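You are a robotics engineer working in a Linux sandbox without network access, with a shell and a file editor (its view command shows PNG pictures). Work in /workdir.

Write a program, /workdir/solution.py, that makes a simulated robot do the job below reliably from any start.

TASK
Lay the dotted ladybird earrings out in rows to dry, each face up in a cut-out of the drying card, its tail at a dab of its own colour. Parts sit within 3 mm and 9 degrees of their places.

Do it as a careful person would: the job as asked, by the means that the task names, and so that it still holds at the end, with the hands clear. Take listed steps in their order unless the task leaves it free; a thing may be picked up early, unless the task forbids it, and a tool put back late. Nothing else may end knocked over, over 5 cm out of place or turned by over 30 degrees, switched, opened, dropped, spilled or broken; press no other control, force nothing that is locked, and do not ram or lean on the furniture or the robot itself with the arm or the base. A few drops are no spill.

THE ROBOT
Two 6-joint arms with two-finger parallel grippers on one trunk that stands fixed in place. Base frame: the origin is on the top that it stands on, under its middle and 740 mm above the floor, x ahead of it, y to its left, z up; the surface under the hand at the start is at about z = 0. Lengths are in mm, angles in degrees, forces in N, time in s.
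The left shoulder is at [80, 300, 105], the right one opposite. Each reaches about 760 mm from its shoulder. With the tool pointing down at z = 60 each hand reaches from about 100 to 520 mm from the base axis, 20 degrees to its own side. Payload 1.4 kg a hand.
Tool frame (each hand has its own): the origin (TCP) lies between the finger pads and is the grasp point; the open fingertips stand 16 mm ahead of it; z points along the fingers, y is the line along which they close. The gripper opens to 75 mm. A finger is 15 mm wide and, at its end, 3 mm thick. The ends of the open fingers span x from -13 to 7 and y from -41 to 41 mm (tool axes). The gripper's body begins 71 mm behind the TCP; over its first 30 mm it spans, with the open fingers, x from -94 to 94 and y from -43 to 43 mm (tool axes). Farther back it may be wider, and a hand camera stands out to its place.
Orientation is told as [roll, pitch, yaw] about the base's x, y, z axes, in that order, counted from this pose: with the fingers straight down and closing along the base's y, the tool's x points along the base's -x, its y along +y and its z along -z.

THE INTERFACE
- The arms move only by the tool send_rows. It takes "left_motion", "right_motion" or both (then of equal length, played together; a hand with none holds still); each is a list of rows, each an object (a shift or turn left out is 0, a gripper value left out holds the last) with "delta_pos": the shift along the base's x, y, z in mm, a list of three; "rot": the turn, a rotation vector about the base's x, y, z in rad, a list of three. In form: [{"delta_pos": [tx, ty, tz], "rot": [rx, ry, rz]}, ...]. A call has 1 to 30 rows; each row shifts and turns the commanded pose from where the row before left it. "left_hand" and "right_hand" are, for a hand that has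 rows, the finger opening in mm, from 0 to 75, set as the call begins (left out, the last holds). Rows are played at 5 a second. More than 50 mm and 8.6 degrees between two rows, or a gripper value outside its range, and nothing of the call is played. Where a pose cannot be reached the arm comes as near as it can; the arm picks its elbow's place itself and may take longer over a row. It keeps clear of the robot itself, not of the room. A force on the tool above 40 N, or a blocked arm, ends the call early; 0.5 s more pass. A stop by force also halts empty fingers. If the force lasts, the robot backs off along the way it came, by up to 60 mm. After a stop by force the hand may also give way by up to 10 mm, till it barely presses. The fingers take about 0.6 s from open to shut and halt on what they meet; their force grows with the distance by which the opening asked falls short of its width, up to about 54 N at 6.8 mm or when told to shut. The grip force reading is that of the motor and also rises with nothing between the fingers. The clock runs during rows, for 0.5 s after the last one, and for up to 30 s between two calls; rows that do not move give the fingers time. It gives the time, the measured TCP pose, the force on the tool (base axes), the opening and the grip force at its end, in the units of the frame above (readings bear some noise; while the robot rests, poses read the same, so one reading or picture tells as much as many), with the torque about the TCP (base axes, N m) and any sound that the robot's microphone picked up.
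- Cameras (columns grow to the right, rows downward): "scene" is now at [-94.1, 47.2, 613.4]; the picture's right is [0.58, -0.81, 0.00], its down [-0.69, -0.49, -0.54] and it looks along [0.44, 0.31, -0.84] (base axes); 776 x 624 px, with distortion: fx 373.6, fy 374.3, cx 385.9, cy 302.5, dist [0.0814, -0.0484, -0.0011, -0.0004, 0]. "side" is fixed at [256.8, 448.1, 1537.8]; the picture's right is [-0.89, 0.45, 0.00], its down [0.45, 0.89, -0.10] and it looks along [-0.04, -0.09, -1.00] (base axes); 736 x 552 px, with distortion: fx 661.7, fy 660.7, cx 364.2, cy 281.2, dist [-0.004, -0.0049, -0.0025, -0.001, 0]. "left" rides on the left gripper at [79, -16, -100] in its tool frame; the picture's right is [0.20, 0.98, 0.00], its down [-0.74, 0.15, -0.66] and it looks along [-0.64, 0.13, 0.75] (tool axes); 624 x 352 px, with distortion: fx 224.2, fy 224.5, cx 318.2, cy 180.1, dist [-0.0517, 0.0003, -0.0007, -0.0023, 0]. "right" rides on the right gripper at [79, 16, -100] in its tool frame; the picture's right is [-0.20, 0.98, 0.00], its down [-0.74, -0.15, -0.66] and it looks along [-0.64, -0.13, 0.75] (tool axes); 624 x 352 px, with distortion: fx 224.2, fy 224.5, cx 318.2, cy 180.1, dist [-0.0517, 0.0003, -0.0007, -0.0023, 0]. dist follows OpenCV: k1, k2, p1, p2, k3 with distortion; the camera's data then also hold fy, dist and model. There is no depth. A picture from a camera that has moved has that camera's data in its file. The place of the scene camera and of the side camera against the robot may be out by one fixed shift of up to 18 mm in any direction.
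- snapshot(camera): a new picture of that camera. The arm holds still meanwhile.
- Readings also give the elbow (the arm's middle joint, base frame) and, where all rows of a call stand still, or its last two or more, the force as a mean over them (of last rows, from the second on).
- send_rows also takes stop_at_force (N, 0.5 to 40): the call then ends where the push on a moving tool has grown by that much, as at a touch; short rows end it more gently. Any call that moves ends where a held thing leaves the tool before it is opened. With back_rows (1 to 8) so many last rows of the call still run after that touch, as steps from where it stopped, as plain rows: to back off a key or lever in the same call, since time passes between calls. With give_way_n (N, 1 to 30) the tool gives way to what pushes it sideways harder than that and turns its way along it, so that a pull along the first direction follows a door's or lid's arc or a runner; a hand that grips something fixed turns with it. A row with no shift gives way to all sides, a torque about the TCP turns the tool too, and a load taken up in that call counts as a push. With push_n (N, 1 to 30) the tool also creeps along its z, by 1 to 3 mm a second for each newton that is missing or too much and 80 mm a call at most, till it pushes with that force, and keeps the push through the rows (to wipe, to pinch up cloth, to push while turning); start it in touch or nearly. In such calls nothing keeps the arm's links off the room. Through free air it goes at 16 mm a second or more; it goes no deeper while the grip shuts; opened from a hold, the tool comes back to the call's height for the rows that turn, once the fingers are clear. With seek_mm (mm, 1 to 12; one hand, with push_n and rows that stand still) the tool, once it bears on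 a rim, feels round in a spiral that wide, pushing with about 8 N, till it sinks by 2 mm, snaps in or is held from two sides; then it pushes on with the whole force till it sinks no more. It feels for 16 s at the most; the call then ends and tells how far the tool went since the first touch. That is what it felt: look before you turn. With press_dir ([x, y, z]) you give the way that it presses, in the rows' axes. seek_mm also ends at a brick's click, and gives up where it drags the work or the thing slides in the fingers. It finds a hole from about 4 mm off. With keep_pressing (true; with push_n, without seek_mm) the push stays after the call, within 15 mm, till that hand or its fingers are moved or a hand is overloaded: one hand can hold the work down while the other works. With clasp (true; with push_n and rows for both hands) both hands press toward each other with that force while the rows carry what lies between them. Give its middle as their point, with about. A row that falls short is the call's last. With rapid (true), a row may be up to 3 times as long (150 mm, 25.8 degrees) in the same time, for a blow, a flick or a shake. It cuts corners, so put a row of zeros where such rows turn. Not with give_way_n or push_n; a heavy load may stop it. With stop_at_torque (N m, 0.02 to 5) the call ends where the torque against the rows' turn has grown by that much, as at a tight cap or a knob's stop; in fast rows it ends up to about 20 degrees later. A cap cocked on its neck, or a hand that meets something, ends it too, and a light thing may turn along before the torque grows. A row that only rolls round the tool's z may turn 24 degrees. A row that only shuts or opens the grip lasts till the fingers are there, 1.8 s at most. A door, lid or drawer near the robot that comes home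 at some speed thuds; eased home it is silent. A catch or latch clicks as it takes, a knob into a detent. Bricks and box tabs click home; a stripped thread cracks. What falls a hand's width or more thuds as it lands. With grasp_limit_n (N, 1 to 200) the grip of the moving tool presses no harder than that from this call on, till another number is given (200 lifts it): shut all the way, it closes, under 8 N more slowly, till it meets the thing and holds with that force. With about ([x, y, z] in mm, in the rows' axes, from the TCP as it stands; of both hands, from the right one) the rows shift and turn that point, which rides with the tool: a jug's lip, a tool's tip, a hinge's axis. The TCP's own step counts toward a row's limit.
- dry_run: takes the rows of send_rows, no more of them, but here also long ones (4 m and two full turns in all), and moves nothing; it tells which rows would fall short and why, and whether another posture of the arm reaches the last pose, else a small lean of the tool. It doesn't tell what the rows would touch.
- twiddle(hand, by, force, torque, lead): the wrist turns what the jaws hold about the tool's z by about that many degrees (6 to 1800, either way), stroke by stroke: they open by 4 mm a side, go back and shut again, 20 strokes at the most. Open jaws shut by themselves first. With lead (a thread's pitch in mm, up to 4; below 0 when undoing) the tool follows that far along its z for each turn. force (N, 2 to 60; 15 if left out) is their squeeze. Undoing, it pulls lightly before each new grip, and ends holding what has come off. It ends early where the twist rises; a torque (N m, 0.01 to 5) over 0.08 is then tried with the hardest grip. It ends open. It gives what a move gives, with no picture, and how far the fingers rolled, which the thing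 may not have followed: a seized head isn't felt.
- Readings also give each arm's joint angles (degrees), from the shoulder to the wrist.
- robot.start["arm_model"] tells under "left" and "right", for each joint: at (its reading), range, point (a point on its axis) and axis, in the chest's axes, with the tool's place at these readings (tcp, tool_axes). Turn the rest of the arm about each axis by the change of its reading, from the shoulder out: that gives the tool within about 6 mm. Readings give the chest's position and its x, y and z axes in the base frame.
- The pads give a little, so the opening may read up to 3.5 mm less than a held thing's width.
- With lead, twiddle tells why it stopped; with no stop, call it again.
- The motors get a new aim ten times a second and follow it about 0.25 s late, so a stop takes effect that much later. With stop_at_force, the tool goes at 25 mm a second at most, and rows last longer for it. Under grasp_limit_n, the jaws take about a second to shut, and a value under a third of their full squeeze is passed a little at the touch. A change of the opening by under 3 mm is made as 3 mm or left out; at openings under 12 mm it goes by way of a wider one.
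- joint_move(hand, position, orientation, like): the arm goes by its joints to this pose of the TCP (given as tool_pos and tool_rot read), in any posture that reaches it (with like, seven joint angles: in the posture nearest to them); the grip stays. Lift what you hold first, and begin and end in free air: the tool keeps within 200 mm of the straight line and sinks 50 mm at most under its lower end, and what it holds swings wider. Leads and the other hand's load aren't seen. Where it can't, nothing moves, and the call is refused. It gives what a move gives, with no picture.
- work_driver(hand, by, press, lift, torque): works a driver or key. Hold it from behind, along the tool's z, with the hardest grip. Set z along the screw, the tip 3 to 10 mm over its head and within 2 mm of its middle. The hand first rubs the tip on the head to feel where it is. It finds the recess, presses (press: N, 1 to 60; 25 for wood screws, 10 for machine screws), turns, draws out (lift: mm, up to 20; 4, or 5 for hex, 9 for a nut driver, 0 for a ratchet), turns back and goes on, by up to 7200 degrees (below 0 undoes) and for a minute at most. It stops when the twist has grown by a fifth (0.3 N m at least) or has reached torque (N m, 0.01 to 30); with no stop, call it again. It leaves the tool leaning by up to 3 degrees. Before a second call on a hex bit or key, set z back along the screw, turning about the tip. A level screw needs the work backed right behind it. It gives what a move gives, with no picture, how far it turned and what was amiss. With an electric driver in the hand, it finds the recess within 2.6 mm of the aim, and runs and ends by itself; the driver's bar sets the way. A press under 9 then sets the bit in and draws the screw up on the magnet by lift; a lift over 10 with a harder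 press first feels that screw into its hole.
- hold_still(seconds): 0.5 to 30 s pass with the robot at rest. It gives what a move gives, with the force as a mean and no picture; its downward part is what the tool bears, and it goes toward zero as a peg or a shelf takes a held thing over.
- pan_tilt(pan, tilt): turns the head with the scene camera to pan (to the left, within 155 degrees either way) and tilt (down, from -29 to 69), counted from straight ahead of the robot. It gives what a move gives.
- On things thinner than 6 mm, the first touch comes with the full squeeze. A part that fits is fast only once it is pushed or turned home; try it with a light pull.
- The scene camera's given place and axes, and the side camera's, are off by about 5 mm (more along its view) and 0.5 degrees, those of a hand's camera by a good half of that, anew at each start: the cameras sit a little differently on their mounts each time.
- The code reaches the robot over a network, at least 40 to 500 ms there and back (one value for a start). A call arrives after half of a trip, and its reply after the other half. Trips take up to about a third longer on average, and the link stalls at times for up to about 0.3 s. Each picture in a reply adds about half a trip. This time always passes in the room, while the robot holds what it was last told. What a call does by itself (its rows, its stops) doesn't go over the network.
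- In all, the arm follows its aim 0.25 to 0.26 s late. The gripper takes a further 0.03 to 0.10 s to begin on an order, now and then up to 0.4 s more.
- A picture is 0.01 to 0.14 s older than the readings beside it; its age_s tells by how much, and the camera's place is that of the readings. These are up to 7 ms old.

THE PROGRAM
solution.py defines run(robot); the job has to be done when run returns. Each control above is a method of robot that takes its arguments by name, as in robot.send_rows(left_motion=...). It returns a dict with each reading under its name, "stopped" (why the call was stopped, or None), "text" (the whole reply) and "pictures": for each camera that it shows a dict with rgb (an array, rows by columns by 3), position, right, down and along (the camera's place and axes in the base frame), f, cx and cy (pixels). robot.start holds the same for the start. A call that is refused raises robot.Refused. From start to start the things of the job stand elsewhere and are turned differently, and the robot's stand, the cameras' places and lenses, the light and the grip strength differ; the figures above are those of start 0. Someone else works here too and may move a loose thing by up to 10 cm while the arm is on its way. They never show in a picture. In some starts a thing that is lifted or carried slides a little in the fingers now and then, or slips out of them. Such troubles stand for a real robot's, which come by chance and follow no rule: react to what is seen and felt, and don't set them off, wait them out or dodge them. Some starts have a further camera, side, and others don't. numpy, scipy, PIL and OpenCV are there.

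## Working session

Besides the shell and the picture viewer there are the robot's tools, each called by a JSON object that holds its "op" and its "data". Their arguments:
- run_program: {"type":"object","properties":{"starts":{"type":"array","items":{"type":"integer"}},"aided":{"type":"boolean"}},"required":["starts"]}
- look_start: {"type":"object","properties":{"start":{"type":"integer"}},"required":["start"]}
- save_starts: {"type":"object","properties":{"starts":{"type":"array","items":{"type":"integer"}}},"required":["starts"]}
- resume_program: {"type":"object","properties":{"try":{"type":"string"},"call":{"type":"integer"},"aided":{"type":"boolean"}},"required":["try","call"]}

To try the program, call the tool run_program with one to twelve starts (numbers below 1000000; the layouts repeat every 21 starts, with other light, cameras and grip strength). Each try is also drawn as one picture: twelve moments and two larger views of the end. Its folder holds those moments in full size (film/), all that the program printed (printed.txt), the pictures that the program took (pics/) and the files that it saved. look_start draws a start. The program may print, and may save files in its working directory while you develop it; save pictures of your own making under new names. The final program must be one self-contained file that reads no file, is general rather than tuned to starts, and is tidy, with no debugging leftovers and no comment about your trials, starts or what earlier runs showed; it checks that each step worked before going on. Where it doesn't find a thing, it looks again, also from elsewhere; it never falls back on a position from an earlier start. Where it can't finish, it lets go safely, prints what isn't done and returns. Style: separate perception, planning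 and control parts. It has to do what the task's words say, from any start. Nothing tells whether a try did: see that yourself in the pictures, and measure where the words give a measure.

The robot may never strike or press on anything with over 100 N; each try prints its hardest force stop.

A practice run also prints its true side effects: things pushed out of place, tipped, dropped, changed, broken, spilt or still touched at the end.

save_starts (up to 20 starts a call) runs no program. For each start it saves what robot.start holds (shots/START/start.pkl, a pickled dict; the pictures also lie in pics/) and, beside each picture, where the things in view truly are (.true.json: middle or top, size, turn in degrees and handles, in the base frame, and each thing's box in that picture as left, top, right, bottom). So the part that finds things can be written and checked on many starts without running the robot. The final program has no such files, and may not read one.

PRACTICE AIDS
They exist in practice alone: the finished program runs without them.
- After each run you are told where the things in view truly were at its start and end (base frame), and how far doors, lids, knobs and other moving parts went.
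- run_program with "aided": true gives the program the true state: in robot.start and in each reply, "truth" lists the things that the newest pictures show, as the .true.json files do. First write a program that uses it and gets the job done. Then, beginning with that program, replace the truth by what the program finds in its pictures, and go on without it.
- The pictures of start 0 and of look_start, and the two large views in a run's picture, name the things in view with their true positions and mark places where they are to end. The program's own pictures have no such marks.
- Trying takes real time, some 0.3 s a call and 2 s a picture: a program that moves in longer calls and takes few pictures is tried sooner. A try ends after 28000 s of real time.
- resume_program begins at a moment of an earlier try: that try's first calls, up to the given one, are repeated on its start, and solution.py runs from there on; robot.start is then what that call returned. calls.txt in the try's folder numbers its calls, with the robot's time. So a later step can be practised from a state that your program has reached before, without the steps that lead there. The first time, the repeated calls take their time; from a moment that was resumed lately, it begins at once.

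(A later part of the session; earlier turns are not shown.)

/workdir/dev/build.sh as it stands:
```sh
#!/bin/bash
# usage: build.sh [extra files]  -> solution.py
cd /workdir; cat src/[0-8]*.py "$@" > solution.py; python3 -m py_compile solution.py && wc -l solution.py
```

```bash
cd /workdir; dev/build.sh dev/trace.py
```

```text
2299 solution.py
```

{"op": "run_program", "data": {"starts": [30,33,38,29,23,26,32,34,37,63], "aided": true}}

```text
start 30: the program ran to its end; ended at 1701 s after 869 calls; force stops 0; side effects: none; picture: runs/023_start30/film.png
truly, at the start (base frame, mm): drying card middle [223.0, 306.0, 6.0], turned -93.0 degrees; red ladybird earring middle [167.0, 77.0, 5.0], turned -150.0 degrees; red ladybird earring middle [84.0, -10.0, 5.0], turned -105.0 degrees; yellow ladybird earring middle [319.0, 649.0, 5.0], turned -115.0 degrees; yellow ladybird earring middle [15.0, 439.0, 5.0], turned 41.0 degrees; green ladybird earring middle [59.0, 141.0, 5.0], turned 56.0 degrees; green ladybird earring middle [186.0, 609.0, 5.0], turned -164.0 degrees; white ladybird earring middle [348.0, 168.0, 5.0], turned 178.0 degrees; white ladybird earring middle [265.0, 640.0, 5.0], turned 168.0 degrees; green ladybird earring middle [457.0, -41.0, 5.0], turned -102.0 degrees; green ladybird earring middle [55.0, 511.0, 5.0], turned -2.0 degrees; white ladybird earring middle [229.0, 69.0, 5.0], turned -42.0 degrees; white ladybird earring middle [298.0, 506.0, 5.0], turned -39.0 degrees; red ladybird earring middle [215.0, -41.0, 5.0], turned -93.0 degrees; red ladybird earring middle [336.0, 79.0, 5.0], turned -107.0 degrees; yellow ladybird earring middle [355.0, 325.0, 5.0], turned -52.0 degrees
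truly, at the end (base frame, mm): drying card middle [223.0, 306.0, 6.0], turned -93.0 degrees; red ladybird earring middle [276.0, 393.0, 13.0], turned -93.0 degrees; red ladybird earring middle [193.0, 289.0, 13.0], turned -93.0 degrees; yellow ladybird earring middle [275.0, 357.0, 13.0], turned -93.0 degrees; yellow ladybird earring middle [189.0, 218.0, 13.0], turned -92.0 degrees; green ladybird earring middle [200.0, 433.0, 13.0], turned -94.0 degrees; green ladybird earring middle [270.0, 286.0, 13.0], turned -92.0 degrees; white ladybird earring middle [197.0, 361.0, 13.0], turned -93.0 degrees; white ladybird earring middle [195.0, 326.0, 13.0], turned -92.0 degrees; green ladybird earring middle [198.0, 397.0, 13.0], turned -92.0 degrees; green ladybird earring middle [269.0, 249.0, 13.0], turned -93.0 degrees; white ladybird earring middle [265.0, 178.0, 13.0], turned -93.0 degrees; white ladybird earring middle [266.0, 214.0, 13.0], turned -92.0 degrees; red ladybird earring middle [191.0, 254.0, 13.0], turned -92.0 degrees; red ladybird earring middle [278.0, 429.0, 13.0], turned -92.0 degrees; yellow ladybird earring middle [272.0, 321.0, 13.0], turned -93.0 degrees
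All earrings lie in their cut-outs.
calls 869 pics 255 real 1222 s cpu 90 {'pick': 26, 'drag': 2, 'seat': 18, 'put_down': 4, 'empty_hand': 4, 'search': 0, 'calibrate': 1}

start 33: the program ran to its end; ended at 1257 s after 737 calls; force stops 0; side effects: none; picture: runs/023_start33/film.png
truly, at the start (base frame, mm): drying card middle [234.0, 198.0, 6.0], turned -90.0 degrees; red ladybird earring middle [157.0, -47.0, 5.0], turned 103.0 degrees; red ladybird earring middle [43.0, -139.0, 5.0], turned -165.0 degrees; yellow ladybird earring middle [280.0, 561.0, 5.0], turned -1.0 degrees; yellow ladybird earring middle [103.0, 424.0, 5.0], turned 81.0 degrees; green ladybird earring middle [-38.0, 142.0, 5.0], turned -141.0 degrees; green ladybird earring middle [120.0, 542.0, 5.0], turned -95.0 degrees; white ladybird earring middle [365.0, 52.0, 5.0], turned -56.0 degrees; white ladybird earring middle [460.0, 484.0, 5.0], turned -111.0 degrees; green ladybird earring middle [365.0, -118.0, 5.0], turned -108.0 degrees; green ladybird earring middle [-53.0, 415.0, 5.0], turned -51.0 degrees; white ladybird earring middle [249.0, -74.0, 5.0], turned -115.0 degrees; white ladybird earring middle [325.0, 448.0, 5.0], turned -72.0 degrees; red ladybird earring middle [252.0, -123.0, 5.0], turned -84.0 degrees; red ladybird earring middle [235.0, -18.0, 5.0], turned -127.0 degrees; yellow ladybird earring middle [363.0, 387.0, 5.0], turned -102.0 degrees
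truly, at the end (base frame, mm): drying card middle [234.0, 198.0, 6.0], turned -90.0 degrees; red ladybird earring middle [203.0, 144.0, 13.0], turned -91.0 degrees; red ladybird earring middle [283.0, 324.0, 13.0], turned -90.0 degrees; yellow ladybird earring middle [282.0, 252.0, 13.0], turned -90.0 degrees; yellow ladybird earring middle [283.0, 216.0, 13.0], turned -90.0 degrees; green ladybird earring middle [282.0, 180.0, 13.0], turned -89.0 degrees; green ladybird earring middle [205.0, 288.0, 13.0], turned -91.0 degrees; white ladybird earring middle [281.0, 71.0, 13.0], turned -90.0 degrees; white ladybird earring middle [205.0, 253.0, 13.0], turned -90.0 degrees; green ladybird earring middle [205.0, 324.0, 13.0], turned -91.0 degrees; green ladybird earring middle [282.0, 143.0, 13.0], turned -90.0 degrees; white ladybird earring middle [281.0, 108.0, 13.0], turned -90.0 degrees; white ladybird earring middle [204.0, 216.0, 13.0], turned -90.0 degrees; red ladybird earring middle [282.0, 288.0, 13.0], turned -90.0 degrees; red ladybird earring middle [204.0, 180.0, 13.0], turned -90.0 degrees; yellow ladybird earring middle [202.0, 72.0, 13.0], turned -90.0 degrees
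All earrings lie in their cut-outs.
calls 737 pics 219 real 935 s cpu 64 {'pick': 23, 'drag': 0, 'seat': 17, 'put_down': 4, 'empty_hand': 1, 'search': 1, 'calibrate': 1}

start 38: the program ran to its end; ended at 1894 s after 925 calls; force stops 0; side effects: none; picture: runs/023_start38/film.png
truly, at the start (base frame, mm): drying card middle [215.0, 235.0, 6.0], turned 86.0 degrees; red ladybird earring middle [250.0, 4.0, 5.0], turned -22.0 degrees; red ladybird earring middle [166.0, -68.0, 5.0], turned -129.0 degrees; yellow ladybird earring middle [403.0, 553.0, 5.0], turned 30.0 degrees; yellow ladybird earring middle [305.0, 624.0, 5.0], turned 49.0 degrees; green ladybird earring middle [35.0, 89.0, 5.0], turned 28.0 degrees; green ladybird earring middle [292.0, 551.0, 5.0], turned -7.0 degrees; white ladybird earring middle [507.0, 25.0, 5.0], turned -72.0 degrees; white ladybird earring middle [363.0, 635.0, 5.0], turned 179.0 degrees; green ladybird earring middle [449.0, -40.0, 5.0], turned 153.0 degrees; green ladybird earring middle [99.0, 465.0, 5.0], turned -70.0 degrees; white ladybird earring middle [342.0, -41.0, 5.0], turned 151.0 degrees; white ladybird earring middle [368.0, 390.0, 5.0], turned -162.0 degrees; red ladybird earring middle [278.0, -99.0, 5.0], turned 103.0 degrees; red ladybird earring middle [347.0, 85.0, 5.0], turned -170.0 degrees; yellow ladybird earring middle [388.0, 487.0, 5.0], turned -108.0 degrees
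truly, at the end (base frame, mm): drying card middle [215.0, 235.0, 6.0], turned 86.0 degrees; red ladybird earring middle [161.0, 148.0, 13.0], turned 87.0 degrees; red ladybird earring middle [249.0, 286.0, 13.0], turned 86.0 degrees; yellow ladybird earring middle [253.0, 359.0, 13.0], turned 87.0 degrees; yellow ladybird earring middle [166.0, 220.0, 13.0], turned 86.0 degrees; green ladybird earring middle [237.0, 107.0, 13.0], turned 87.0 degrees; green ladybird earring middle [169.0, 256.0, 13.0], turned 85.0 degrees; white ladybird earring middle [174.0, 328.0, 13.0], turned 86.0 degrees; white ladybird earring middle [176.0, 364.0, 13.0], turned 86.0 degrees; green ladybird earring middle [171.0, 292.0, 13.0], turned 86.0 degrees; green ladybird earring middle [239.0, 143.0, 13.0], turned 86.0 degrees; white ladybird earring middle [245.0, 215.0, 13.0], turned 86.0 degrees; white ladybird earring middle [242.0, 179.0, 13.0], turned 85.0 degrees; red ladybird earring middle [247.0, 251.0, 13.0], turned 86.0 degrees; red ladybird earring middle [159.0, 112.0, 13.0], turned 85.0 degrees; yellow ladybird earring middle [252.0, 322.0, 13.0], turned 86.0 degrees
All earrings lie in their cut-outs.
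calls 925 pics 257 real 1347 s cpu 107 {'pick': 24, 'drag': 1, 'seat': 28, 'put_down': 8, 'empty_hand': 7, 'search': 0, 'calibrate': 1}

start 29: the program ran to its end; ended at 1486 s after 778 calls; force stops 0; side effects: none; picture: runs/023_start29/film.png
truly, at the start (base frame, mm): drying card middle [251.0, -1.0, 6.0], turned 172.0 degrees; red ladybird earring middle [275.0, -183.0, 5.0], turned 101.0 degrees; red ladybird earring middle [234.0, -327.0, 5.0], turned 20.0 degrees; yellow ladybird earring middle [351.0, 230.0, 5.0], turned -166.0 degrees; yellow ladybird earring middle [43.0, 172.0, 5.0], turned 176.0 degrees; green ladybird earring middle [148.0, -153.0, 5.0], turned 45.0 degrees; green ladybird earring middle [200.0, 208.0, 5.0], turned -133.0 degrees; white ladybird earring middle [428.0, -190.0, 5.0], turned -120.0 degrees; white ladybird earring middle [267.0, 350.0, 5.0], turned -132.0 degrees; green ladybird earring middle [397.0, -397.0, 5.0], turned -20.0 degrees; green ladybird earring middle [126.0, 184.0, 5.0], turned -104.0 degrees; white ladybird earring middle [319.0, -373.0, 5.0], turned 126.0 degrees; white ladybird earring middle [343.0, 166.0, 5.0], turned -9.0 degrees; red ladybird earring middle [345.0, -302.0, 5.0], turned 66.0 degrees; red ladybird earring middle [359.0, -158.0, 5.0], turned 150.0 degrees; yellow ladybird earring middle [389.0, 146.0, 5.0], turned -159.0 degrees
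truly, at the end (base frame, mm): drying card middle [251.0, -1.0, 6.0], turned 172.0 degrees; red ladybird earring middle [202.0, 36.0, 13.0], turned 172.0 degrees; red ladybird earring middle [332.0, -62.0, 13.0], turned 171.0 degrees; yellow ladybird earring middle [165.0, 41.0, 13.0], turned 172.0 degrees; yellow ladybird earring middle [260.0, -52.0, 13.0], turned 171.0 degrees; green ladybird earring middle [344.0, 15.0, 13.0], turned 172.0 degrees; green ladybird earring middle [226.0, -47.0, 13.0], turned 171.0 degrees; white ladybird earring middle [155.0, -36.0, 13.0], turned 172.0 degrees; white ladybird earring middle [273.0, 25.0, 13.0], turned 171.0 degrees; green ladybird earring middle [380.0, 10.0, 13.0], turned 173.0 degrees; green ladybird earring middle [190.0, -42.0, 13.0], turned 171.0 degrees; white ladybird earring middle [119.0, -30.0, 13.0], turned 172.0 degrees; white ladybird earring middle [308.0, 20.0, 13.0], turned 172.0 degrees; red ladybird earring middle [237.0, 31.0, 13.0], turned 172.0 degrees; red ladybird earring middle [368.0, -69.0, 13.0], turned 172.0 degrees; yellow ladybird earring middle [130.0, 47.0, 13.0], turned 171.0 degrees
All earrings lie in their cut-outs.
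calls 778 pics 240 real 1096 s cpu 81 {'pick': 19, 'drag': 1, 'seat': 18, 'put_down': 3, 'empty_hand': 1, 'search': 0, 'calibrate': 2}

start 23: the program ran to its end; ended at 1668 s after 985 calls; force stops 0; side effects: none; picture: runs/023_start23/film.png
truly, at the start (base frame, mm): drying card middle [276.0, 6.0, 6.0], turned -87.0 degrees; red ladybird earring middle [281.0, -232.0, 5.0], turned -156.0 degrees; red ladybird earring middle [201.0, -222.0, 5.0], turned -40.0 degrees; yellow ladybird earring middle [314.0, 313.0, 5.0], turned -143.0 degrees; yellow ladybird earring middle [187.0, 252.0, 5.0], turned -157.0 degrees; green ladybird earring middle [91.0, -131.0, 5.0], turned -41.0 degrees; green ladybird earring middle [295.0, 420.0, 5.0], turned 77.0 degrees; white ladybird earring middle [429.0, -121.0, 5.0], turned -32.0 degrees; white ladybird earring middle [418.0, 248.0, 5.0], turned -78.0 degrees; green ladybird earring middle [476.0, -268.0, 5.0], turned -116.0 degrees; green ladybird earring middle [-29.0, 129.0, 5.0], turned 21.0 degrees; white ladybird earring middle [372.0, -310.0, 5.0], turned -89.0 degrees; white ladybird earring middle [338.0, 230.0, 5.0], turned 7.0 degrees; red ladybird earring middle [195.0, -295.0, 5.0], turned -110.0 degrees; red ladybird earring middle [388.0, -233.0, 5.0], turned 36.0 degrees; yellow ladybird earring middle [436.0, 31.0, 5.0], turned 144.0 degrees
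truly, at the end (base frame, mm): drying card middle [276.0, 6.0, 6.0], turned -87.0 degrees; red ladybird earring middle [320.0, 99.0, 13.0], turned -87.0 degrees; red ladybird earring middle [248.0, -14.0, 13.0], turned -87.0 degrees; yellow ladybird earring middle [251.0, -86.0, 13.0], turned -88.0 degrees; yellow ladybird earring middle [322.0, 62.0, 13.0], turned -88.0 degrees; green ladybird earring middle [327.0, -45.0, 13.0], turned -87.0 degrees; green ladybird earring middle [241.0, 94.0, 13.0], turned -87.0 degrees; white ladybird earring middle [246.0, 23.0, 13.0], turned -88.0 degrees; white ladybird earring middle [331.0, -116.0, 13.0], turned -87.0 degrees; green ladybird earring middle [326.0, -9.0, 13.0], turned -88.0 degrees; green ladybird earring middle [240.0, 130.0, 13.0], turned -87.0 degrees; white ladybird earring middle [329.0, -82.0, 13.0], turned -87.0 degrees; white ladybird earring middle [243.0, 58.0, 13.0], turned -87.0 degrees; red ladybird earring middle [249.0, -50.0, 13.0], turned -87.0 degrees; red ladybird earring middle [317.0, 135.0, 13.0], turned -87.0 degrees; yellow ladybird earring middle [254.0, -121.0, 13.0], turned -86.0 degrees
All earrings lie in their cut-outs.
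calls 985 pics 292 real 1235 s cpu 110 {'pick': 24, 'drag': 0, 'seat': 22, 'put_down': 6, 'empty_hand': 2, 'search': 0, 'calibrate': 2}

start 26: the program ran to its end; ended at 1146 s after 678 calls; force stops 0; side effects: none; picture: runs/023_start26/film.png
truly, at the start (base frame, mm): drying card middle [244.0, 61.0, 6.0], turned -93.0 degrees; red ladybird earring middle [240.0, -197.0, 5.0], turned -135.0 degrees; red ladybird earring middle [156.0, -241.0, 5.0], turned 43.0 degrees; yellow ladybird earring middle [359.0, 342.0, 5.0], turned -66.0 degrees; yellow ladybird earring middle [283.0, 400.0, 5.0], turned 9.0 degrees; green ladybird earring middle [82.0, -99.0, 5.0], turned 20.0 degrees; green ladybird earring middle [270.0, 330.0, 5.0], turned -56.0 degrees; white ladybird earring middle [402.0, -76.0, 5.0], turned -96.0 degrees; white ladybird earring middle [359.0, 392.0, 5.0], turned 64.0 degrees; green ladybird earring middle [382.0, -305.0, 5.0], turned -29.0 degrees; green ladybird earring middle [198.0, 320.0, 5.0], turned 56.0 degrees; white ladybird earring middle [269.0, -265.0, 5.0], turned 176.0 degrees; white ladybird earring middle [381.0, 183.0, 5.0], turned -69.0 degrees; red ladybird earring middle [204.0, -317.0, 5.0], turned -87.0 degrees; red ladybird earring middle [316.0, -157.0, 5.0], turned -133.0 degrees; yellow ladybird earring middle [340.0, 273.0, 5.0], turned -35.0 degrees
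truly, at the end (base frame, mm): drying card middle [244.0, 61.0, 6.0], turned -93.0 degrees; red ladybird earring middle [298.0, 149.0, 13.0], turned -92.0 degrees; red ladybird earring middle [211.0, 9.0, 13.0], turned -93.0 degrees; yellow ladybird earring middle [293.0, 77.0, 13.0], turned -93.0 degrees; yellow ladybird earring middle [209.0, -27.0, 13.0], turned -95.0 degrees; green ladybird earring middle [289.0, 4.0, 13.0], turned -93.0 degrees; green ladybird earring middle [219.0, 153.0, 13.0], turned -93.0 degrees; white ladybird earring middle [285.0, -68.0, 13.0], turned -93.0 degrees; white ladybird earring middle [287.0, -32.0, 13.0], turned -93.0 degrees; green ladybird earring middle [291.0, 40.0, 13.0], turned -94.0 degrees; green ladybird earring middle [221.0, 189.0, 13.0], turned -94.0 degrees; white ladybird earring middle [216.0, 81.0, 13.0], turned -94.0 degrees; white ladybird earring middle [218.0, 116.0, 13.0], turned -93.0 degrees; red ladybird earring middle [213.0, 46.0, 13.0], turned -94.0 degrees; red ladybird earring middle [300.0, 184.0, 13.0], turned -93.0 degrees; yellow ladybird earring middle [206.0, -64.0, 13.0], turned -93.0 degrees
All earrings lie in their cut-outs.
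calls 678 pics 208 real 873 s cpu 74 {'pick': 17, 'drag': 0, 'seat': 16, 'put_down': 1, 'empty_hand': 0, 'search': 0, 'calibrate': 2}

start 32: the program ran to its end; ended at 436 s after 261 calls; force stops 0; side effects: none; picture: runs/023_start32/film.png
truly, at the start (base frame, mm): drying card middle [275.0, 160.0, 6.0], turned -90.0 degrees; red ladybird earring middle [276.0, -53.0, 5.0], turned -146.0 degrees; red ladybird earring middle [30.0, -146.0, 5.0], turned -134.0 degrees; yellow ladybird earring middle [221.0, 418.0, 5.0], turned -175.0 degrees; yellow ladybird earring middle [164.0, 393.0, 5.0], turned 162.0 degrees; green ladybird earring middle [93.0, -31.0, 5.0], turned -126.0 degrees; green ladybird earring middle [180.0, 510.0, 5.0], turned 73.0 degrees; white ladybird earring middle [458.0, -64.0, 5.0], turned 74.0 degrees; white ladybird earring middle [373.0, 487.0, 5.0], turned 76.0 degrees; green ladybird earring middle [442.0, -185.0, 5.0], turned -66.0 degrees; green ladybird earring middle [127.0, 239.0, 5.0], turned 146.0 degrees; white ladybird earring middle [263.0, -178.0, 5.0], turned 98.0 degrees; white ladybird earring middle [321.0, 367.0, 5.0], turned 103.0 degrees; red ladybird earring middle [355.0, -149.0, 5.0], turned -44.0 degrees; red ladybird earring middle [359.0, -66.0, 5.0], turned -134.0 degrees; yellow ladybird earring middle [437.0, 259.0, 5.0], turned 122.0 degrees
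truly, at the end (base frame, mm): drying card middle [275.0, 160.0, 6.0], turned -90.0 degrees; red ladybird earring middle [244.0, 142.0, 13.0], turned -89.0 degrees; red ladybird earring middle [323.0, 286.0, 13.0], turned -90.0 degrees; yellow ladybird earring middle [245.0, 70.0, 13.0], turned -90.0 degrees; yellow ladybird earring middle [164.0, 393.0, 5.0], turned 162.0 degrees; green ladybird earring middle [93.0, -31.0, 5.0], turned -126.0 degrees; green ladybird earring middle [180.0, 510.0, 5.0], turned 73.0 degrees; white ladybird earring middle [458.0, -64.0, 5.0], turned 74.0 degrees; white ladybird earring middle [373.0, 487.0, 5.0], turned 76.0 degrees; green ladybird earring middle [442.0, -185.0, 5.0], turned -66.0 degrees; green ladybird earring middle [127.0, 239.0, 5.0], turned 146.0 degrees; white ladybird earring middle [263.0, -178.0, 5.0], turned 98.0 degrees; white ladybird earring middle [321.0, 367.0, 5.0], turned 103.0 degrees; red ladybird earring middle [245.0, 106.0, 13.0], turned -90.0 degrees; red ladybird earring middle [323.0, 250.0, 13.0], turned -90.0 degrees; yellow ladybird earring middle [245.0, 33.0, 13.0], turned -89.0 degrees
Not done: no earring was seated at these dabs: yellow, green, green, white, white, green, green, white, white
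calls 261 pics 78 real 392 s cpu 74 {'pick': 7, 'drag': 0, 'seat': 7, 'put_down': 0, 'empty_hand': 315, 'search': 36, 'calibrate': 3}

start 34: the program ran to its end; ended at 1372 s after 870 calls; force stops 0; side effects: none; picture: runs/023_start34/film.png
truly, at the start (base frame, mm): drying card middle [247.0, 361.0, 6.0], turned -89.0 degrees; red ladybird earring middle [157.0, 130.0, 5.0], turned -138.0 degrees; red ladybird earring middle [242.0, 89.0, 5.0], turned 56.0 degrees; yellow ladybird earring middle [339.0, 678.0, 5.0], turned -135.0 degrees; yellow ladybird earring middle [111.0, 607.0, 5.0], turned 133.0 degrees; green ladybird earring middle [88.0, 86.0, 5.0], turned 86.0 degrees; green ladybird earring middle [241.0, 627.0, 5.0], turned -100.0 degrees; white ladybird earring middle [324.0, 114.0, 5.0], turned 1.0 degrees; white ladybird earring middle [439.0, 630.0, 5.0], turned -52.0 degrees; green ladybird earring middle [475.0, 45.0, 5.0], turned -163.0 degrees; green ladybird earring middle [189.0, 577.0, 5.0], turned -172.0 degrees; white ladybird earring middle [399.0, 38.0, 5.0], turned -106.0 degrees; white ladybird earring middle [369.0, 569.0, 5.0], turned -63.0 degrees; red ladybird earring middle [278.0, 11.0, 5.0], turned 76.0 degrees; red ladybird earring middle [406.0, 196.0, 5.0], turned 73.0 degrees; yellow ladybird earring middle [396.0, 408.0, 5.0], turned -101.0 degrees
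truly, at the end (base frame, mm): drying card middle [247.0, 361.0, 6.0], turned -89.0 degrees; red ladybird earring middle [293.0, 452.0, 13.0], turned -89.0 degrees; red ladybird earring middle [293.0, 487.0, 13.0], turned -89.0 degrees; yellow ladybird earring middle [219.0, 270.0, 13.0], turned -89.0 degrees; yellow ladybird earring middle [220.0, 234.0, 13.0], turned -89.0 degrees; green ladybird earring middle [296.0, 308.0, 13.0], turned -89.0 degrees; green ladybird earring middle [296.0, 344.0, 13.0], turned -88.0 degrees; white ladybird earring middle [297.0, 272.0, 13.0], turned -89.0 degrees; white ladybird earring middle [215.0, 413.0, 13.0], turned -90.0 degrees; green ladybird earring middle [216.0, 450.0, 13.0], turned -89.0 degrees; green ladybird earring middle [215.0, 486.0, 13.0], turned -90.0 degrees; white ladybird earring middle [217.0, 377.0, 13.0], turned -89.0 degrees; white ladybird earring middle [298.0, 235.0, 13.0], turned -89.0 degrees; red ladybird earring middle [219.0, 306.0, 13.0], turned -89.0 degrees; red ladybird earring middle [218.0, 342.0, 13.0], turned -89.0 degrees; yellow ladybird earring middle [295.0, 380.0, 13.0], turned -89.0 degrees
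All earrings lie in their cut-outs.
calls 870 pics 265 real 1086 s cpu 77 {'pick': 23, 'drag': 0, 'seat': 20, 'put_down': 7, 'empty_hand': 2, 'search': 0, 'calibrate': 1}

start 37: the program ran to its end; ended at 1190 s after 788 calls; force stops 0; side effects: none; picture: runs/023_start37/film.png
truly, at the start (base frame, mm): drying card middle [297.0, -28.0, 6.0], turned -91.0 degrees; red ladybird earring middle [155.0, -121.0, 5.0], turned -93.0 degrees; red ladybird earring middle [226.0, -305.0, 5.0], turned -148.0 degrees; yellow ladybird earring middle [342.0, 305.0, 5.0], turned 108.0 degrees; yellow ladybird earring middle [218.0, 232.0, 5.0], turned 24.0 degrees; green ladybird earring middle [86.0, -141.0, 5.0], turned 47.0 degrees; green ladybird earring middle [342.0, 251.0, 5.0], turned -76.0 degrees; white ladybird earring middle [442.0, -202.0, 5.0], turned 127.0 degrees; white ladybird earring middle [480.0, 316.0, 5.0], turned -41.0 degrees; green ladybird earring middle [377.0, -317.0, 5.0], turned -148.0 degrees; green ladybird earring middle [134.0, 6.0, 5.0], turned -93.0 degrees; white ladybird earring middle [496.0, -303.0, 5.0], turned 94.0 degrees; white ladybird earring middle [367.0, 167.0, 5.0], turned -46.0 degrees; red ladybird earring middle [215.0, -361.0, 5.0], turned -67.0 degrees; red ladybird earring middle [373.0, -241.0, 5.0], turned -103.0 degrees; yellow ladybird earring middle [432.0, 160.0, 5.0], turned -151.0 degrees
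truly, at the end (base frame, mm): drying card middle [297.0, -28.0, 6.0], turned -91.0 degrees; red ladybird earring middle [347.0, 60.0, 13.0], turned -93.0 degrees; red ladybird earring middle [267.0, -46.0, 13.0], turned -90.0 degrees; yellow ladybird earring middle [264.0, -155.0, 13.0], turned -93.0 degrees; yellow ladybird earring middle [265.0, -118.0, 13.0], turned -92.0 degrees; green ladybird earring middle [344.0, -84.0, 13.0], turned -91.0 degrees; green ladybird earring middle [269.0, 98.0, 13.0], turned -92.0 degrees; white ladybird earring middle [268.0, -10.0, 13.0], turned -91.0 degrees; white ladybird earring middle [343.0, -155.0, 13.0], turned -91.0 degrees; green ladybird earring middle [345.0, -47.0, 13.0], turned -92.0 degrees; green ladybird earring middle [268.0, 62.0, 13.0], turned -91.0 degrees; white ladybird earring middle [343.0, -120.0, 13.0], turned -92.0 degrees; white ladybird earring middle [268.0, 26.0, 13.0], turned -90.0 degrees; red ladybird earring middle [265.0, -82.0, 13.0], turned -91.0 degrees; red ladybird earring middle [348.0, 96.0, 13.0], turned -94.0 degrees; yellow ladybird earring middle [345.0, -11.0, 13.0], turned -89.0 degrees
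All earrings lie in their cut-outs.
calls 788 pics 231 real 913 s cpu 80 {'pick': 22, 'drag': 0, 'seat': 16, 'put_down': 4, 'empty_hand': 1, 'search': 0, 'calibrate': 2}

start 63: the program ran to its end; ended at 1189 s after 832 calls; force stops 0; side effects: none; picture: runs/023_start63/film.png
truly, at the start (base frame, mm): drying card middle [275.0, 360.0, 6.0], turned -90.0 degrees; red ladybird earring middle [198.0, 116.0, 5.0], turned -117.0 degrees; red ladybird earring middle [59.0, 149.0, 5.0], turned -59.0 degrees; yellow ladybird earring middle [227.0, 765.0, 5.0], turned 116.0 degrees; yellow ladybird earring middle [47.0, 627.0, 5.0], turned -42.0 degrees; green ladybird earring middle [148.0, 314.0, 5.0], turned -7.0 degrees; green ladybird earring middle [255.0, 647.0, 5.0], turned -103.0 degrees; white ladybird earring middle [406.0, 136.0, 5.0], turned -47.0 degrees; white ladybird earring middle [373.0, 674.0, 5.0], turned -73.0 degrees; green ladybird earring middle [371.0, 9.0, 5.0], turned -126.0 degrees; green ladybird earring middle [104.0, 599.0, 5.0], turned 157.0 degrees; white ladybird earring middle [341.0, 93.0, 5.0], turned -74.0 degrees; white ladybird earring middle [362.0, 627.0, 5.0], turned -87.0 degrees; red ladybird earring middle [271.0, 111.0, 5.0], turned 107.0 degrees; red ladybird earring middle [267.0, 160.0, 5.0], turned -121.0 degrees; yellow ladybird earring middle [418.0, 525.0, 5.0], turned 12.0 degrees
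truly, at the end (base frame, mm): drying card middle [275.0, 360.0, 6.0], turned -90.0 degrees; red ladybird earring middle [323.0, 486.0, 13.0], turned -90.0 degrees; red ladybird earring middle [245.0, 342.0, 13.0], turned -89.0 degrees; yellow ladybird earring middle [323.0, 415.0, 13.0], turned -89.0 degrees; yellow ladybird earring middle [245.0, 234.0, 13.0], turned -90.0 degrees; green ladybird earring middle [245.0, 485.0, 13.0], turned -91.0 degrees; green ladybird earring middle [323.0, 306.0, 13.0], turned -90.0 degrees; white ladybird earring middle [245.0, 413.0, 13.0], turned -92.0 degrees; white ladybird earring middle [322.0, 270.0, 13.0], turned -90.0 degrees; green ladybird earring middle [323.0, 342.0, 13.0], turned -90.0 degrees; green ladybird earring middle [244.0, 450.0, 13.0], turned -90.0 degrees; white ladybird earring middle [245.0, 378.0, 13.0], turned -90.0 degrees; white ladybird earring middle [323.0, 234.0, 13.0], turned -91.0 degrees; red ladybird earring middle [246.0, 306.0, 13.0], turned -90.0 degrees; red ladybird earring middle [322.0, 450.0, 13.0], turned -90.0 degrees; yellow ladybird earring middle [323.0, 378.0, 13.0], turned -90.0 degrees
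All earrings lie in their cut-outs.
calls 832 pics 247 real 944 s cpu 67 {'pick': 22, 'drag': 0, 'seat': 19, 'put_down': 5, 'empty_hand': 1, 'search': 0, 'calibrate': 1}
```

```bash
cd /workdir; grep -n "" runs/023_start32/trace.txt | cut -c1-260 | awk 'NR>120 && NR<215'
```

```text
121: 261 p 78   436s   inspect yellow(300 -288 0 0°) h6
122: 261 p 78   436s    survey
123: 261 p 78   436s     ! survey Unreachable('no clear way was found')
124: 261 p 78   436s    ! inspect Unreachable('no clear way was found')
125: 261 p 78   436s   empty_hand right yellow(300 -288 0 0°) h7
126: 261 p 78   436s   inspect yellow(300 -288 0 0°) h7
127: 261 p 78   436s    survey
128: 261 p 78   436s     ! survey Unreachable('no clear way was found')
129: 261 p 78   436s    ! inspect Unreachable('no clear way was found')
130: 261 p 78   436s   empty_hand right yellow(300 -288 0 0°) h8
131: 261 p 78   436s   inspect yellow(300 -288 0 0°) h8
132: 261 p 78   436s    survey
133: 261 p 78   436s     ! survey Unreachable('no clear way was found')
134: 261 p 78   436s    ! inspect Unreachable('no clear way was found')
135: 261 p 78   436s   empty_hand right yellow(300 -288 0 0°) h9
136: 261 p 78   436s   inspect yellow(300 -288 0 0°) h9
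137: 261 p 78   436s    survey
138: 261 p 78   436s     ! survey Unreachable('no clear way was found')
139: 261 p 78   436s    ! inspect Unreachable('no clear way was found')
140: 261 p 78   436s   empty_hand right yellow(300 -288 0 0°) h10
141: 261 p 78   436s   inspect yellow(242 -790 0 0°) h4
142: 261 p 78   436s    ! inspect Unreachable('there is no safe view of that place')
143: 261 p 78   436s   empty_hand right yellow(242 -790 0 0°) h5
144: 261 p 78   436s   inspect yellow(242 -790 0 0°) h5
145: 261 p 78   436s    ! inspect Unreachable('there is no safe view of that place')
146: 261 p 78   436s   empty_hand right yellow(242 -790 0 0°) h6
147: 261 p 78   436s   inspect yellow(242 -790 0 0°) h6
148: 261 p 78   436s    ! inspect Unreachable('there is no safe view of that place')
149: 261 p 78   436s   empty_hand right yellow(242 -790 0 0°) h7
150: 261 p 78   436s   inspect yellow(242 -790 0 0°) h7
151: 261 p 78   436s    ! inspect Unreachable('there is no safe view of that place')
152: 261 p 78   436s   empty_hand right yellow(242 -790 0 0°) h8
153: 261 p 78   436s   inspect yellow(242 -790 0 0°) h8
154: 261 p 78   436s    ! inspect Unreachable('there is no safe view of that place')
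155: 261 p 78   436s   empty_hand right yellow(242 -790 0 0°) h9
156: 261 p 78   436s   inspect yellow(242 -790 0 0°) h9
157: 261 p 78   436s    ! inspect Unreachable('there is no safe view of that place')
158: 261 p 78   436s   empty_hand right yellow(242 -790 0 0°) h10
159: 261 p 78   436s   search 1
160: 261 p 78   436s    survey
161: 261 p 78   436s     ! survey Unreachable('no clear way was found')
162: 261 p 78   436s    ! search Unreachable('no clear way was found')
163: 261 p 78   436s   empty_hand right None
164: 261 p 78   436s   search 1
165: 261 p 78   436s    survey
166: 261 p 78   436s     ! survey Unreachable('no clear way was found')
167: 261 p 78   436s    ! search Unreachable('no clear way was found')
168: 261 p 78   436s   empty_hand right None
169: 261 p 78   436s  lay_out 2
170: 261 p 78   436s   inspect green(132 240 0 0°) h0
171: 261 p 78   436s    survey
172: 261 p 78   436s     ! survey Unreachable('no clear way was found')
173: 261 p 78   436s    ! inspect Unreachable('no clear way was found')
174: 261 p 78   436s   empty_hand right green(132 240 0 0°) h1
175: 261 p 78   436s   inspect green(132 240 0 0°) h1
176: 261 p 78   436s    survey
177: 261 p 78   436s     ! survey Unreachable('no clear way was found')
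178: 261 p 78   436s    ! inspect Unreachable('no clear way was found')
179: 261 p 78   436s   empty_hand right green(132 240 0 0°) h2
180: 261 p 78   436s   inspect green(132 240 0 0°) h2
181: 261 p 78   436s    survey
182: 261 p 78   436s     ! survey Unreachable('no clear way was found')
183: 261 p 78   436s    ! inspect Unreachable('no clear way was found')
184: 261 p 78   436s   empty_hand right green(132 240 0 0°) h3
185: 261 p 78   436s   inspect green(132 240 0 0°) h3
186: 261 p 78   436s    survey
187: 261 p 78   436s     ! survey Unreachable('no clear way was found')
188: 261 p 78   436s    ! inspect Unreachable('no clear way was found')
189: 261 p 78   436s   empty_hand right green(132 240 0 0°) h4
190: 261 p 78   436s   inspect green(245 -292 0 0°) h0
191: 261 p 78   436s    survey
192: 261 p 78   436s     ! survey Unreachable('no clear way was found')
193: 261 p 78   436s    ! inspect Unreachable('no clear way was found')
194: 261 p 78   436s   empty_hand right green(245 -292 0 0°) h1
195: 261 p 78   436s   inspect green(245 -292 0 0°) h1
196: 261 p 78   436s    survey
197: 261 p 78   436s     ! survey Unreachable('no clear way was found')
198: 261 p 78   436s    ! inspect Unreachable('no clear way was found')
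199: 261 p 78   436s   empty_hand right green(245 -292 0 0°) h2
200: 261 p 78   436s   inspect green(245 -292 0 0°) h2
201: 261 p 78   436s    survey
202: 261 p 78   436s     ! survey Unreachable('no clear way was found')
203: 261 p 78   436s    ! inspect Unreachable('no clear way was found')
204: 261 p 78   436s   empty_hand right green(245 -292 0 0°) h3
205: 261 p 78   436s   inspect green(245 -292 0 0°) h3
206: 261 p 78   436s    survey
207: 261 p 78   436s     ! survey Unreachable('no clear way was found')
208: 261 p 78   436s    ! inspect Unreachable('no clear way was found')
209: 261 p 78   436s   empty_hand right green(245 -292 0 0°) h4
210: 261 p 78   436s   inspect green(190 500 0 0°) h0
211: 261 p 78   436s    survey
212: 261 p 78   436s     ! survey Unreachable('no clear way was found')
213: 261 p 78   436s    ! inspect Unreachable('no clear way was found')
214: 261 p 78   436s   empty_hand right green(190 500 0 0°) h1
```

```bash
cd /workdir; for s in 30 33 38 29 23 26 34 37 63; do echo == $s; grep "! \|REPLY\|False" runs/023_start$s/trace.txt | grep -v "spot False" | cut -c1-200; done
```

```text
== 30
 188 p 53   385s    ! pick Setback("the fingers didn't close on the earring")
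 205 p 57   428s    find_earring -> False red(197 -51 0 -4°) h2 0.4s
 208 p 58   433s    find_earring -> False red(197 -51 0 -4°) h2 0.2s
 493 p148   948s    ! pick Setback("the fingers didn't close on the earring")
 511 p152   997s    find_earring -> False green(434 -51 0 -13°) h2 0.4s
 514 p153  1002s    find_earring -> False green(434 -51 0 -13°) h2 0.2s
 532 p157  1041s    ! pick Setback("the fingers didn't close on the earring")
 551 p161  1095s    find_earring -> False green(449 -56 0 -20°) h2 0.4s
 554 p162  1099s    find_earring -> False green(449 -56 0 -20°) h2 0.2s
 711 p213  1373s    ! seat Setback("the earring doesn't come to its cut-out")
 744 p220  1455s    is_seated -> False slot 10 par 0.00 0.00 []
 744 p220  1455s    find_earring -> False white(181 351 10 -3°) h0 0.4s
 747 p221  1460s    is_seated -> False slot 10 par 0.00 0.00 []
 747 p221  1460s    find_earring -> False white(181 351 10 -3°) h0 0.2s
== 33
 124 p 36   232s    REPLY dry_run left hand would fall short: row 8, 9 (row 8: the arm would meet the robot's body; short by 4.0 mm and 0.0 degrees; another posture of the arm reaches the last pose)
 124 p 36   232s    ! pick Unreachable('the arm would fall short')
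 167 p 53   291s    is_seated -> False slot 0 par 0.00 0.00 []
 234 p 75   400s   find_earring -> False yellow(360 396 0 -13°) h0 0.7s
 292 p 94   498s    find_earring -> False yellow(262 -222 0 0°) h0 0.4s
 295 p 95   502s    find_earring -> False yellow(262 -222 0 0°) h0 0.4s
 632 p190  1062s   is_seated -> False slot 0 par 0.53 1.13 [[-0.44  0.12 12.36 -0.16]]
 661 p199  1122s    is_seated -> False slot 0 par 0.59 1.43 [[ 0.11 -0.3  12.87 -1.4 ]]
== 38
 411 p126   786s    ! seat Setback("the earring doesn't come to its cut-out")
 443 p133   860s    is_seated -> False slot 4 par 0.00 0.00 []
 443 p133   860s    find_earring -> False green(176 262 10 176°) h0 0.3s
 446 p134   865s    is_seated -> False slot 4 par 0.00 0.00 []
 446 p134   865s    find_earring -> False green(176 262 10 176°) h0 0.2s
 528 p155  1020s    ! seat Setback('the card has been moved')
 585 p169  1146s    ! seat Setback('the card has been moved')
 699 p201  1371s    ! seat Setback('the card has been moved')
 736 p210  1458s    ! seat Setback('the card has been moved')
 782 p221  1566s    ! seat Setback('the card has been moved')
 831 p232  1680s    ! seat Setback('the card has been moved')
== 29
 619 p195  1159s    ! seat Setback('the card has been moved')
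== 23
 353 p106   594s    ! seat Setback('the earring has slid in the fingers')
 437 p131   736s    REPLY send_rows ('stopped in row 7 (left hand): the arm was blocked (hand on something outside); the commanded pose is now the measured one', ['left_ft_force: [0.4, 0.3, 1.3]', 'le
 669 p200  1120s    ! seat Setback('the earring has slid in the fingers')
 824 p250  1391s   is_seated -> False slot 13 par 0.84 1.13 [[-0.29  0.12 13.18 -0.57]]
 830 p252  1404s   is_seated -> False slot 15 par 0.75 1.05 [[-0.3   0.03 12.94 -0.74]]
 833 p253  1407s    is_seated -> False slot 13 par 0.96 1.14 [[-0.06  0.27 13.34 -0.48]]
 883 p266  1481s    is_seated -> False slot 15 par 0.79 1.22 [[ 0.58 -0.15 14.35 -0.98]]
== 26
 259 p 74   463s    find_earring -> False yellow(305 -388 0 0°) h0 0.4s
 262 p 75   466s    find_earring -> False yellow(305 -388 0 0°) h0 0.4s
 481 p145   818s    find_earring -> False green(248 -390 0 0°) h0 0.5s
 484 p146   822s    find_earring -> False green(248 -390 0 0°) h0 0.5s
== 34
 439 p129   699s    ! seat Setback("the earring doesn't come to its cut-out")
 501 p146   805s    is_seated -> False slot 9 par 0.00 0.00 []
 501 p146   805s    find_earring -> False green(201 453 10 1°) h0 0.2s
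 504 p147   809s    is_seated -> False slot 9 par 0.00 0.00 []
 504 p147   809s    find_earring -> False green(201 453 10 1°) h0 0.2s
 738 p229  1132s    ! seat Setback("the earring doesn't come to its cut-out")
 770 p236  1202s    is_seated -> False slot 10 par 0.00 0.00 []
 770 p236  1202s    find_earring -> False white(202 417 10 1°) h0 0.7s
 773 p237  1207s    is_seated -> False slot 10 par 0.00 0.00 []
 773 p237  1207s    find_earring -> False white(202 417 10 1°) h0 0.2s
== 37
 190 p 54   287s    ! pick Setback("the fingers didn't close on the earring")
 272 p 75   431s    find_earring -> False yellow(166 166 0 65°) h2 0.3s
 275 p 76   434s    find_earring -> False yellow(166 166 0 65°) h2 0.2s
== 63
 462 p136   652s    ! seat Setback("the earring doesn't come to its cut-out")
 521 p151   750s    find_earring -> False green(225 443 10 0°) h0 0.4s
 524 p152   753s    find_earring -> False green(225 443 10 0°) h0 0.2s
 721 p216  1032s   is_seated -> False slot 3 par 0.68 1.16 [[-0.18  0.01 12.22  0.05]]
 747 p224  1067s    is_seated -> False slot 3 par 0.77 1.18 [[-0.13  0.2  12.33  0.  ]]
```

```bash
cd /workdir; head -122 runs/023_start32/trace.txt | cut -c1-420
```

```text
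   8 p  0    24s  survey [pic]
   8 p  0    24s   look_round
  14 p  3    30s   card (271 151 10 -0°) dabs rryyggwwggwwrryy walls [  inf 617.5] loose 20 g245,-370 g245,-292 w382,475 g430,-200 g132,240 r350,-68 g190,500 y445,258 g82,-32 r345,-165 r278,-332 r268,-52 y238,358 y218,422 w330,360 r18,-145 w468,-78 y300,-288 w275,-185 w275,-398
  14 p  3    30s  calibrate left
  49 p 14    90s   cal [0.94 0.93 0.44 0.62 0.42 0.4  0.84 0.49 1.05 0.89 0.42] [ 0.08  0.28  0.17  0.72  0.39  0.14  0.12  0.09  0.27 -0.13  0.24 -0.28  0.2  -0.35 -0.42  0.84  0.06  0.69 -0.51 -1.27  0.03 -1.84  0.26  0.16  0.56 -1.72 -0.37 -0.68]
  49 p 14    90s   survey
  53 p 14   103s    look_round
  59 p 17   110s    card (271 151 10 -0°) dabs rryyggwwggwwrryy walls [  inf 617.5] loose 25 g245,-370 g245,-292 w382,475 g430,-200 g132,240 r350,-68 g190,500 y445,258 g82,-32 r345,-165 r278,-332 r268,-52 y238,358 y218,422 w330,360 r18,-145 w468,-78 y300,-288 w275,-185 w275,-398 w305,-798 w305,-872 r218,-838 r330,-832 y242,-790
  61 p 17   121s  lay_out 0
  61 p 17   121s   inspect red(268 -52 0 0°) h0
  64 p 18   125s    find_earring -> True red(265 -53 0 -57°)c h0 0.2s
  64 p 18   125s   transfer -> T[left g(-0,-0) cost 1.2 slot 12 spot False] 0.1s
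  67 p 19   130s   find_earring -> True red(265 -53 0 -57°)c h0 0.2s
  67 p 19   130s   pick left red(265 -53 0 -57°) h1 (0 0 16 180°)
  69 p 19   134s    settle 0 [ 0.83  0.22  1.01  0.05 -0.28 -0.1 ] [ 0.83  0.22  1.01  0.05 -0.28 -0.1 ]
  75 p 21   142s   seat left red(265 -53 0 -57°) h1 12
  83 p 24   151s    settle 1 [-0.5  -0.26  0.26  0.28  0.25 -0.  ] [-0.33 -0.39  0.28  0.31  0.19  0.31]
  86 p 25   156s    is_seated -> True slot 12 par 0.00 0.00 [[ 0.59  0.11 13.29 -0.44]]
  86 p 25   156s   inspect red(18 -145 0 0°) h0
  89 p 26   161s    find_earring -> True red(18 -147 0 -44°)c h0 0.2s
  89 p 26   161s   transfer -> T[left g(-0,-20) cost 5.1 slot 0 spot False] 0.1s
  92 p 27   166s   find_earring -> True red(18 -147 0 -44°)c h0 0.3s
  92 p 27   166s   pick left red(18 -147 0 -44°) h1 (-1 0 17 180°)
  95 p 27   170s    settle 1 [ 0.5  -1.7   0.3  -0.07  0.07  0.12] [-0.81  0.75  0.22  0.5   0.29  0.14]
 101 p 29   179s   seat left red(18 -147 0 -44°) h1 0
 111 p 33   191s    settle 2 [-3.01  0.67 -1.81  0.07  0.76  0.06] [-0.07  0.09  0.19  0.   -0.16 -0.02]
 114 p 34   197s    is_seated -> True slot 0 par 0.00 0.00 []
 114 p 34   197s   inspect red(350 -68 0 0°) h0
 117 p 35   203s    find_earring -> True red(346 -68 0 -45°)c h0 0.2s
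 117 p 35   203s   transfer -> T[left g(-0,-10) cost 2.9 slot 1 spot False] 0.1s
 120 p 36   208s   find_earring -> True red(347 -68 0 -44°)c h0 0.3s
 120 p 36   208s   pick left red(347 -68 0 -44°) h1 (0 0 17 180°)
 125 p 36   216s    settle 3 [ 1.05 -2.04  3.98 -0.   -0.19 -0.35] [ 0.48 -0.49 -0.25  0.79 -0.31 -0.16]
 131 p 38   224s   seat left red(347 -68 0 -44°) h1 1
 139 p 41   235s    settle 1 [-1.82 -1.03  0.35 -0.11  0.43 -0.17] [ 0.23  0.09  0.3   0.25 -0.07 -0.11]
 142 p 42   240s    is_seated -> True slot 1 par 0.00 0.00 [[ 0.78  0.1  13.69 -0.48]]
 142 p 42   240s   inspect red(345 -165 0 0°) h0
 145 p 43   247s    find_earring -> True red(342 -168 0 46°)c h0 0.3s
 145 p 43   247s   transfer -> T[left g(13,20) cost 6.7 slot 13 spot False] 0.1s
 148 p 44   250s   find_earring -> True red(342 -167 0 45°)c h0 0.2s
 148 p 44   250s   pick left red(342 -167 0 45°) h1 (1 0 17 -167°)
 150 p 44   254s    settle 0 [-0.83  0.58 -1.64  0.28 -0.06 -0.04] [-0.83  0.58 -1.64  0.28 -0.06 -0.04]
 156 p 46   263s   seat left red(342 -167 0 45°) h1 13
 166 p 50   274s    settle 2 [-2.23  1.11 -0.41  0.17  0.45 -0.13] [ 0.14 -0.22 -1.12 -0.45 -0.28 -0.68]
 169 p 51   279s    is_seated -> True slot 13 par 0.00 0.00 [[ 0.27  0.12 14.23 -0.25]]
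 169 p 51   279s  lay_out 1
 169 p 51   279s   inspect yellow(238 358 0 0°) h0
 172 p 52   283s    find_earring -> True yellow(236 356 0 -19°)c h0 0.2s
 172 p 52   283s   transfer -> T[left g(-0,-0) cost 0.2 slot 2 spot False] 0.1s
 175 p 53   287s   find_earring -> True yellow(237 356 0 -19°)c h0 0.2s
 175 p 53   287s   pick left yellow(237 356 0 -19°) h1 (0 0 16 180°)
 178 p 53   293s    settle 1 [-1.21 -1.96 -1.24 -0.36  0.39 -0.45] [ 0.98  1.    1.41  0.81 -0.53  0.18]
 184 p 55   301s   seat left yellow(237 356 0 -19°) h1 2
 192 p 58   310s    settle 1 [-0.81  0.03  0.55 -0.08  0.14  0.23] [-0.2   0.09  0.47 -0.13  0.03 -0.09]
 195 p 59   315s    is_seated -> True slot 2 par 0.00 0.00 [[ 0.6   0.09 13.53 -0.47]]
 195 p 59   315s   inspect yellow(218 422 0 0°) h0
 198 p 60   322s    find_earring -> True yellow(217 421 0 -86°)c h0 0.3s
 198 p 60   322s   transfer -> T[left g(-0,10) cost 0.7 slot 14 spot False] 0.1s
 201 p 61   328s   find_earring -> True yellow(217 421 0 -86°)c h0 0.2s
 201 p 61   328s   pick left yellow(217 421 0 -86°) h1 (-0 0 17 180°)
 203 p 61   331s    settle 0 [ 0.49 -0.94 -1.87 -0.24  0.19  0.18] [ 0.49 -0.94 -1.87 -0.24  0.19  0.18]
 209 p 63   340s   seat left yellow(217 421 0 -86°) h1 14
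 215 p 65   350s    settle 0 [ 0.26 -0.27  0.43 -0.31 -0.14  0.05] [ 0.26 -0.27  0.43 -0.31 -0.14  0.05]
 218 p 66   355s    is_seated -> True slot 14 par 0.00 0.00 [[ 0.44  0.09 14.05 -0.34]]
 218 p 66   355s   inspect yellow(445 258 0 0°) h0
 221 p 67   362s    find_earring -> True yellow(443 256 0 -148°)c h0 0.2s
 221 p 67   362s   transfer -> T[left g(26,29) cost 13.6 slot 15 spot False] 0.3s
 224 p 68   367s   find_earring -> True yellow(443 255 0 -148°)c h0 0.2s
 224 p 68   367s   pick left yellow(443 255 0 -148°) h1 (3 2 17 -154°)
 227 p 68   372s    settle 1 [ 0.17  1.89 -1.15  0.08  0.02 -0.07] [-0.37 -0.53 -0.01 -0.27  0.29  0.3 ]
 233 p 70   380s   seat left yellow(443 255 0 -148°) h1 15
 242 p 73   394s    settle 1 [ 0.85  1.87  0.01 -0.21  0.06  0.18] [-0.05  0.05  1.41 -0.79  0.44  0.36]
 245 p 74   399s    is_seated -> True slot 15 par 0.00 0.00 [[ 0.11  0.1  14.08 -0.53]]
 245 p 74   399s   inspect yellow(300 -288 0 0°) h0
 245 p 74   399s    survey
 249 p 74   410s     look_round
 255 p 77   417s     card (271 152 10 -0°) dabs rryyggwwggwwrryy walls [  inf 617.5] loose 18 g245,-370 g245,-292 w382,475 g430,-200 g132,240 g190,500 g82,-32 r278,-332 w330,360 w468,-78 y300,-288 w275,-185 w275,-398 w305,-798 w305,-872 r218,-838 r330,-832 y242,-790
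 255 p 77   417s    calibrate right
 261 p 78   436s     survey
 261 p 78   436s      ! survey Unreachable('no clear way was found')
 261 p 78   436s     ! calibrate Unreachable('no clear way was found')
 261 p 78   436s    ! inspect Unreachable('no clear way was found')
 261 p 78   436s   empty_hand right yellow(300 -288 0 0°) h1
 261 p 78   436s   inspect yellow(300 -288 0 0°) h1
 261 p 78   436s    survey
 261 p 78   436s     ! survey Unreachable('no clear way was found')
 261 p 78   436s    ! inspect Unreachable('no clear way was found')
 261 p 78   436s   empty_hand right yellow(300 -288 0 0°) h2
 261 p 78   436s   inspect yellow(300 -288 0 0°) h2
 261 p 78   436s    survey
 261 p 78   436s     ! survey Unreachable('no clear way was found')
 261 p 78   436s    ! inspect Unreachable('no clear way was found')
 261 p 78   436s   empty_hand right yellow(300 -288 0 0°) h3
 261 p 78   436s   inspect yellow(300 -288 0 0°) h3
 261 p 78   436s    survey
 261 p 78   436s     ! survey Unreachable('no clear way was found')
 261 p 78   436s    ! inspect Unreachable('no clear way was found')
 261 p 78   436s   empty_hand right yellow(300 -288 0 0°) h4
 261 p 78   436s   inspect yellow(242 -790 0 0°) h0
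 261 p 78   436s    ! inspect Unreachable('there is no safe view of that place')
 261 p 78   436s   empty_hand right yellow(242 -790 0 0°) h1
 261 p 78   436s   inspect yellow(242 -790 0 0°) h1
 261 p 78   436s    ! inspect Unreachable('there is no safe view of that place')
 261 p 78   436s   empty_hand right yellow(242 -790 0 0°) h2
 261 p 78   436s   inspect yellow(242 -790 0 0°) h2
 261 p 78   436s    ! inspect Unreachable('there is no safe view of that place')
 261 p 78   436s   empty_hand right yellow(242 -790 0 0°) h3
 261 p 78   436s   inspect yellow(242 -790 0 0°) h3
 261 p 78   436s    ! inspect Unreachable('there is no safe view of that place')
 261 p 78   436s   empty_hand right yellow(242 -790 0 0°) h4
 261 p 78   436s   inspect yellow(300 -288 0 0°) h4
 261 p 78   436s    survey
 261 p 78   436s     ! survey Unreachable('no clear way was found')
 261 p 78   436s    ! inspect Unreachable('no clear way was found')
 261 p 78   436s   empty_hand right yellow(300 -288 0 0°) h5
 261 p 78   436s   inspect yellow(300 -288 0 0°) h5
 261 p 78   436s    survey
 261 p 78   436s     ! survey Unreachable('no clear way was found')
 261 p 78   436s    ! inspect Unreachable('no clear way was found')
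 261 p 78   436s   empty_hand right yellow(300 -288 0 0°) h6
 261 p 78   436s   inspect yellow(300 -288 0 0°) h6
 261 p 78   436s    survey
```

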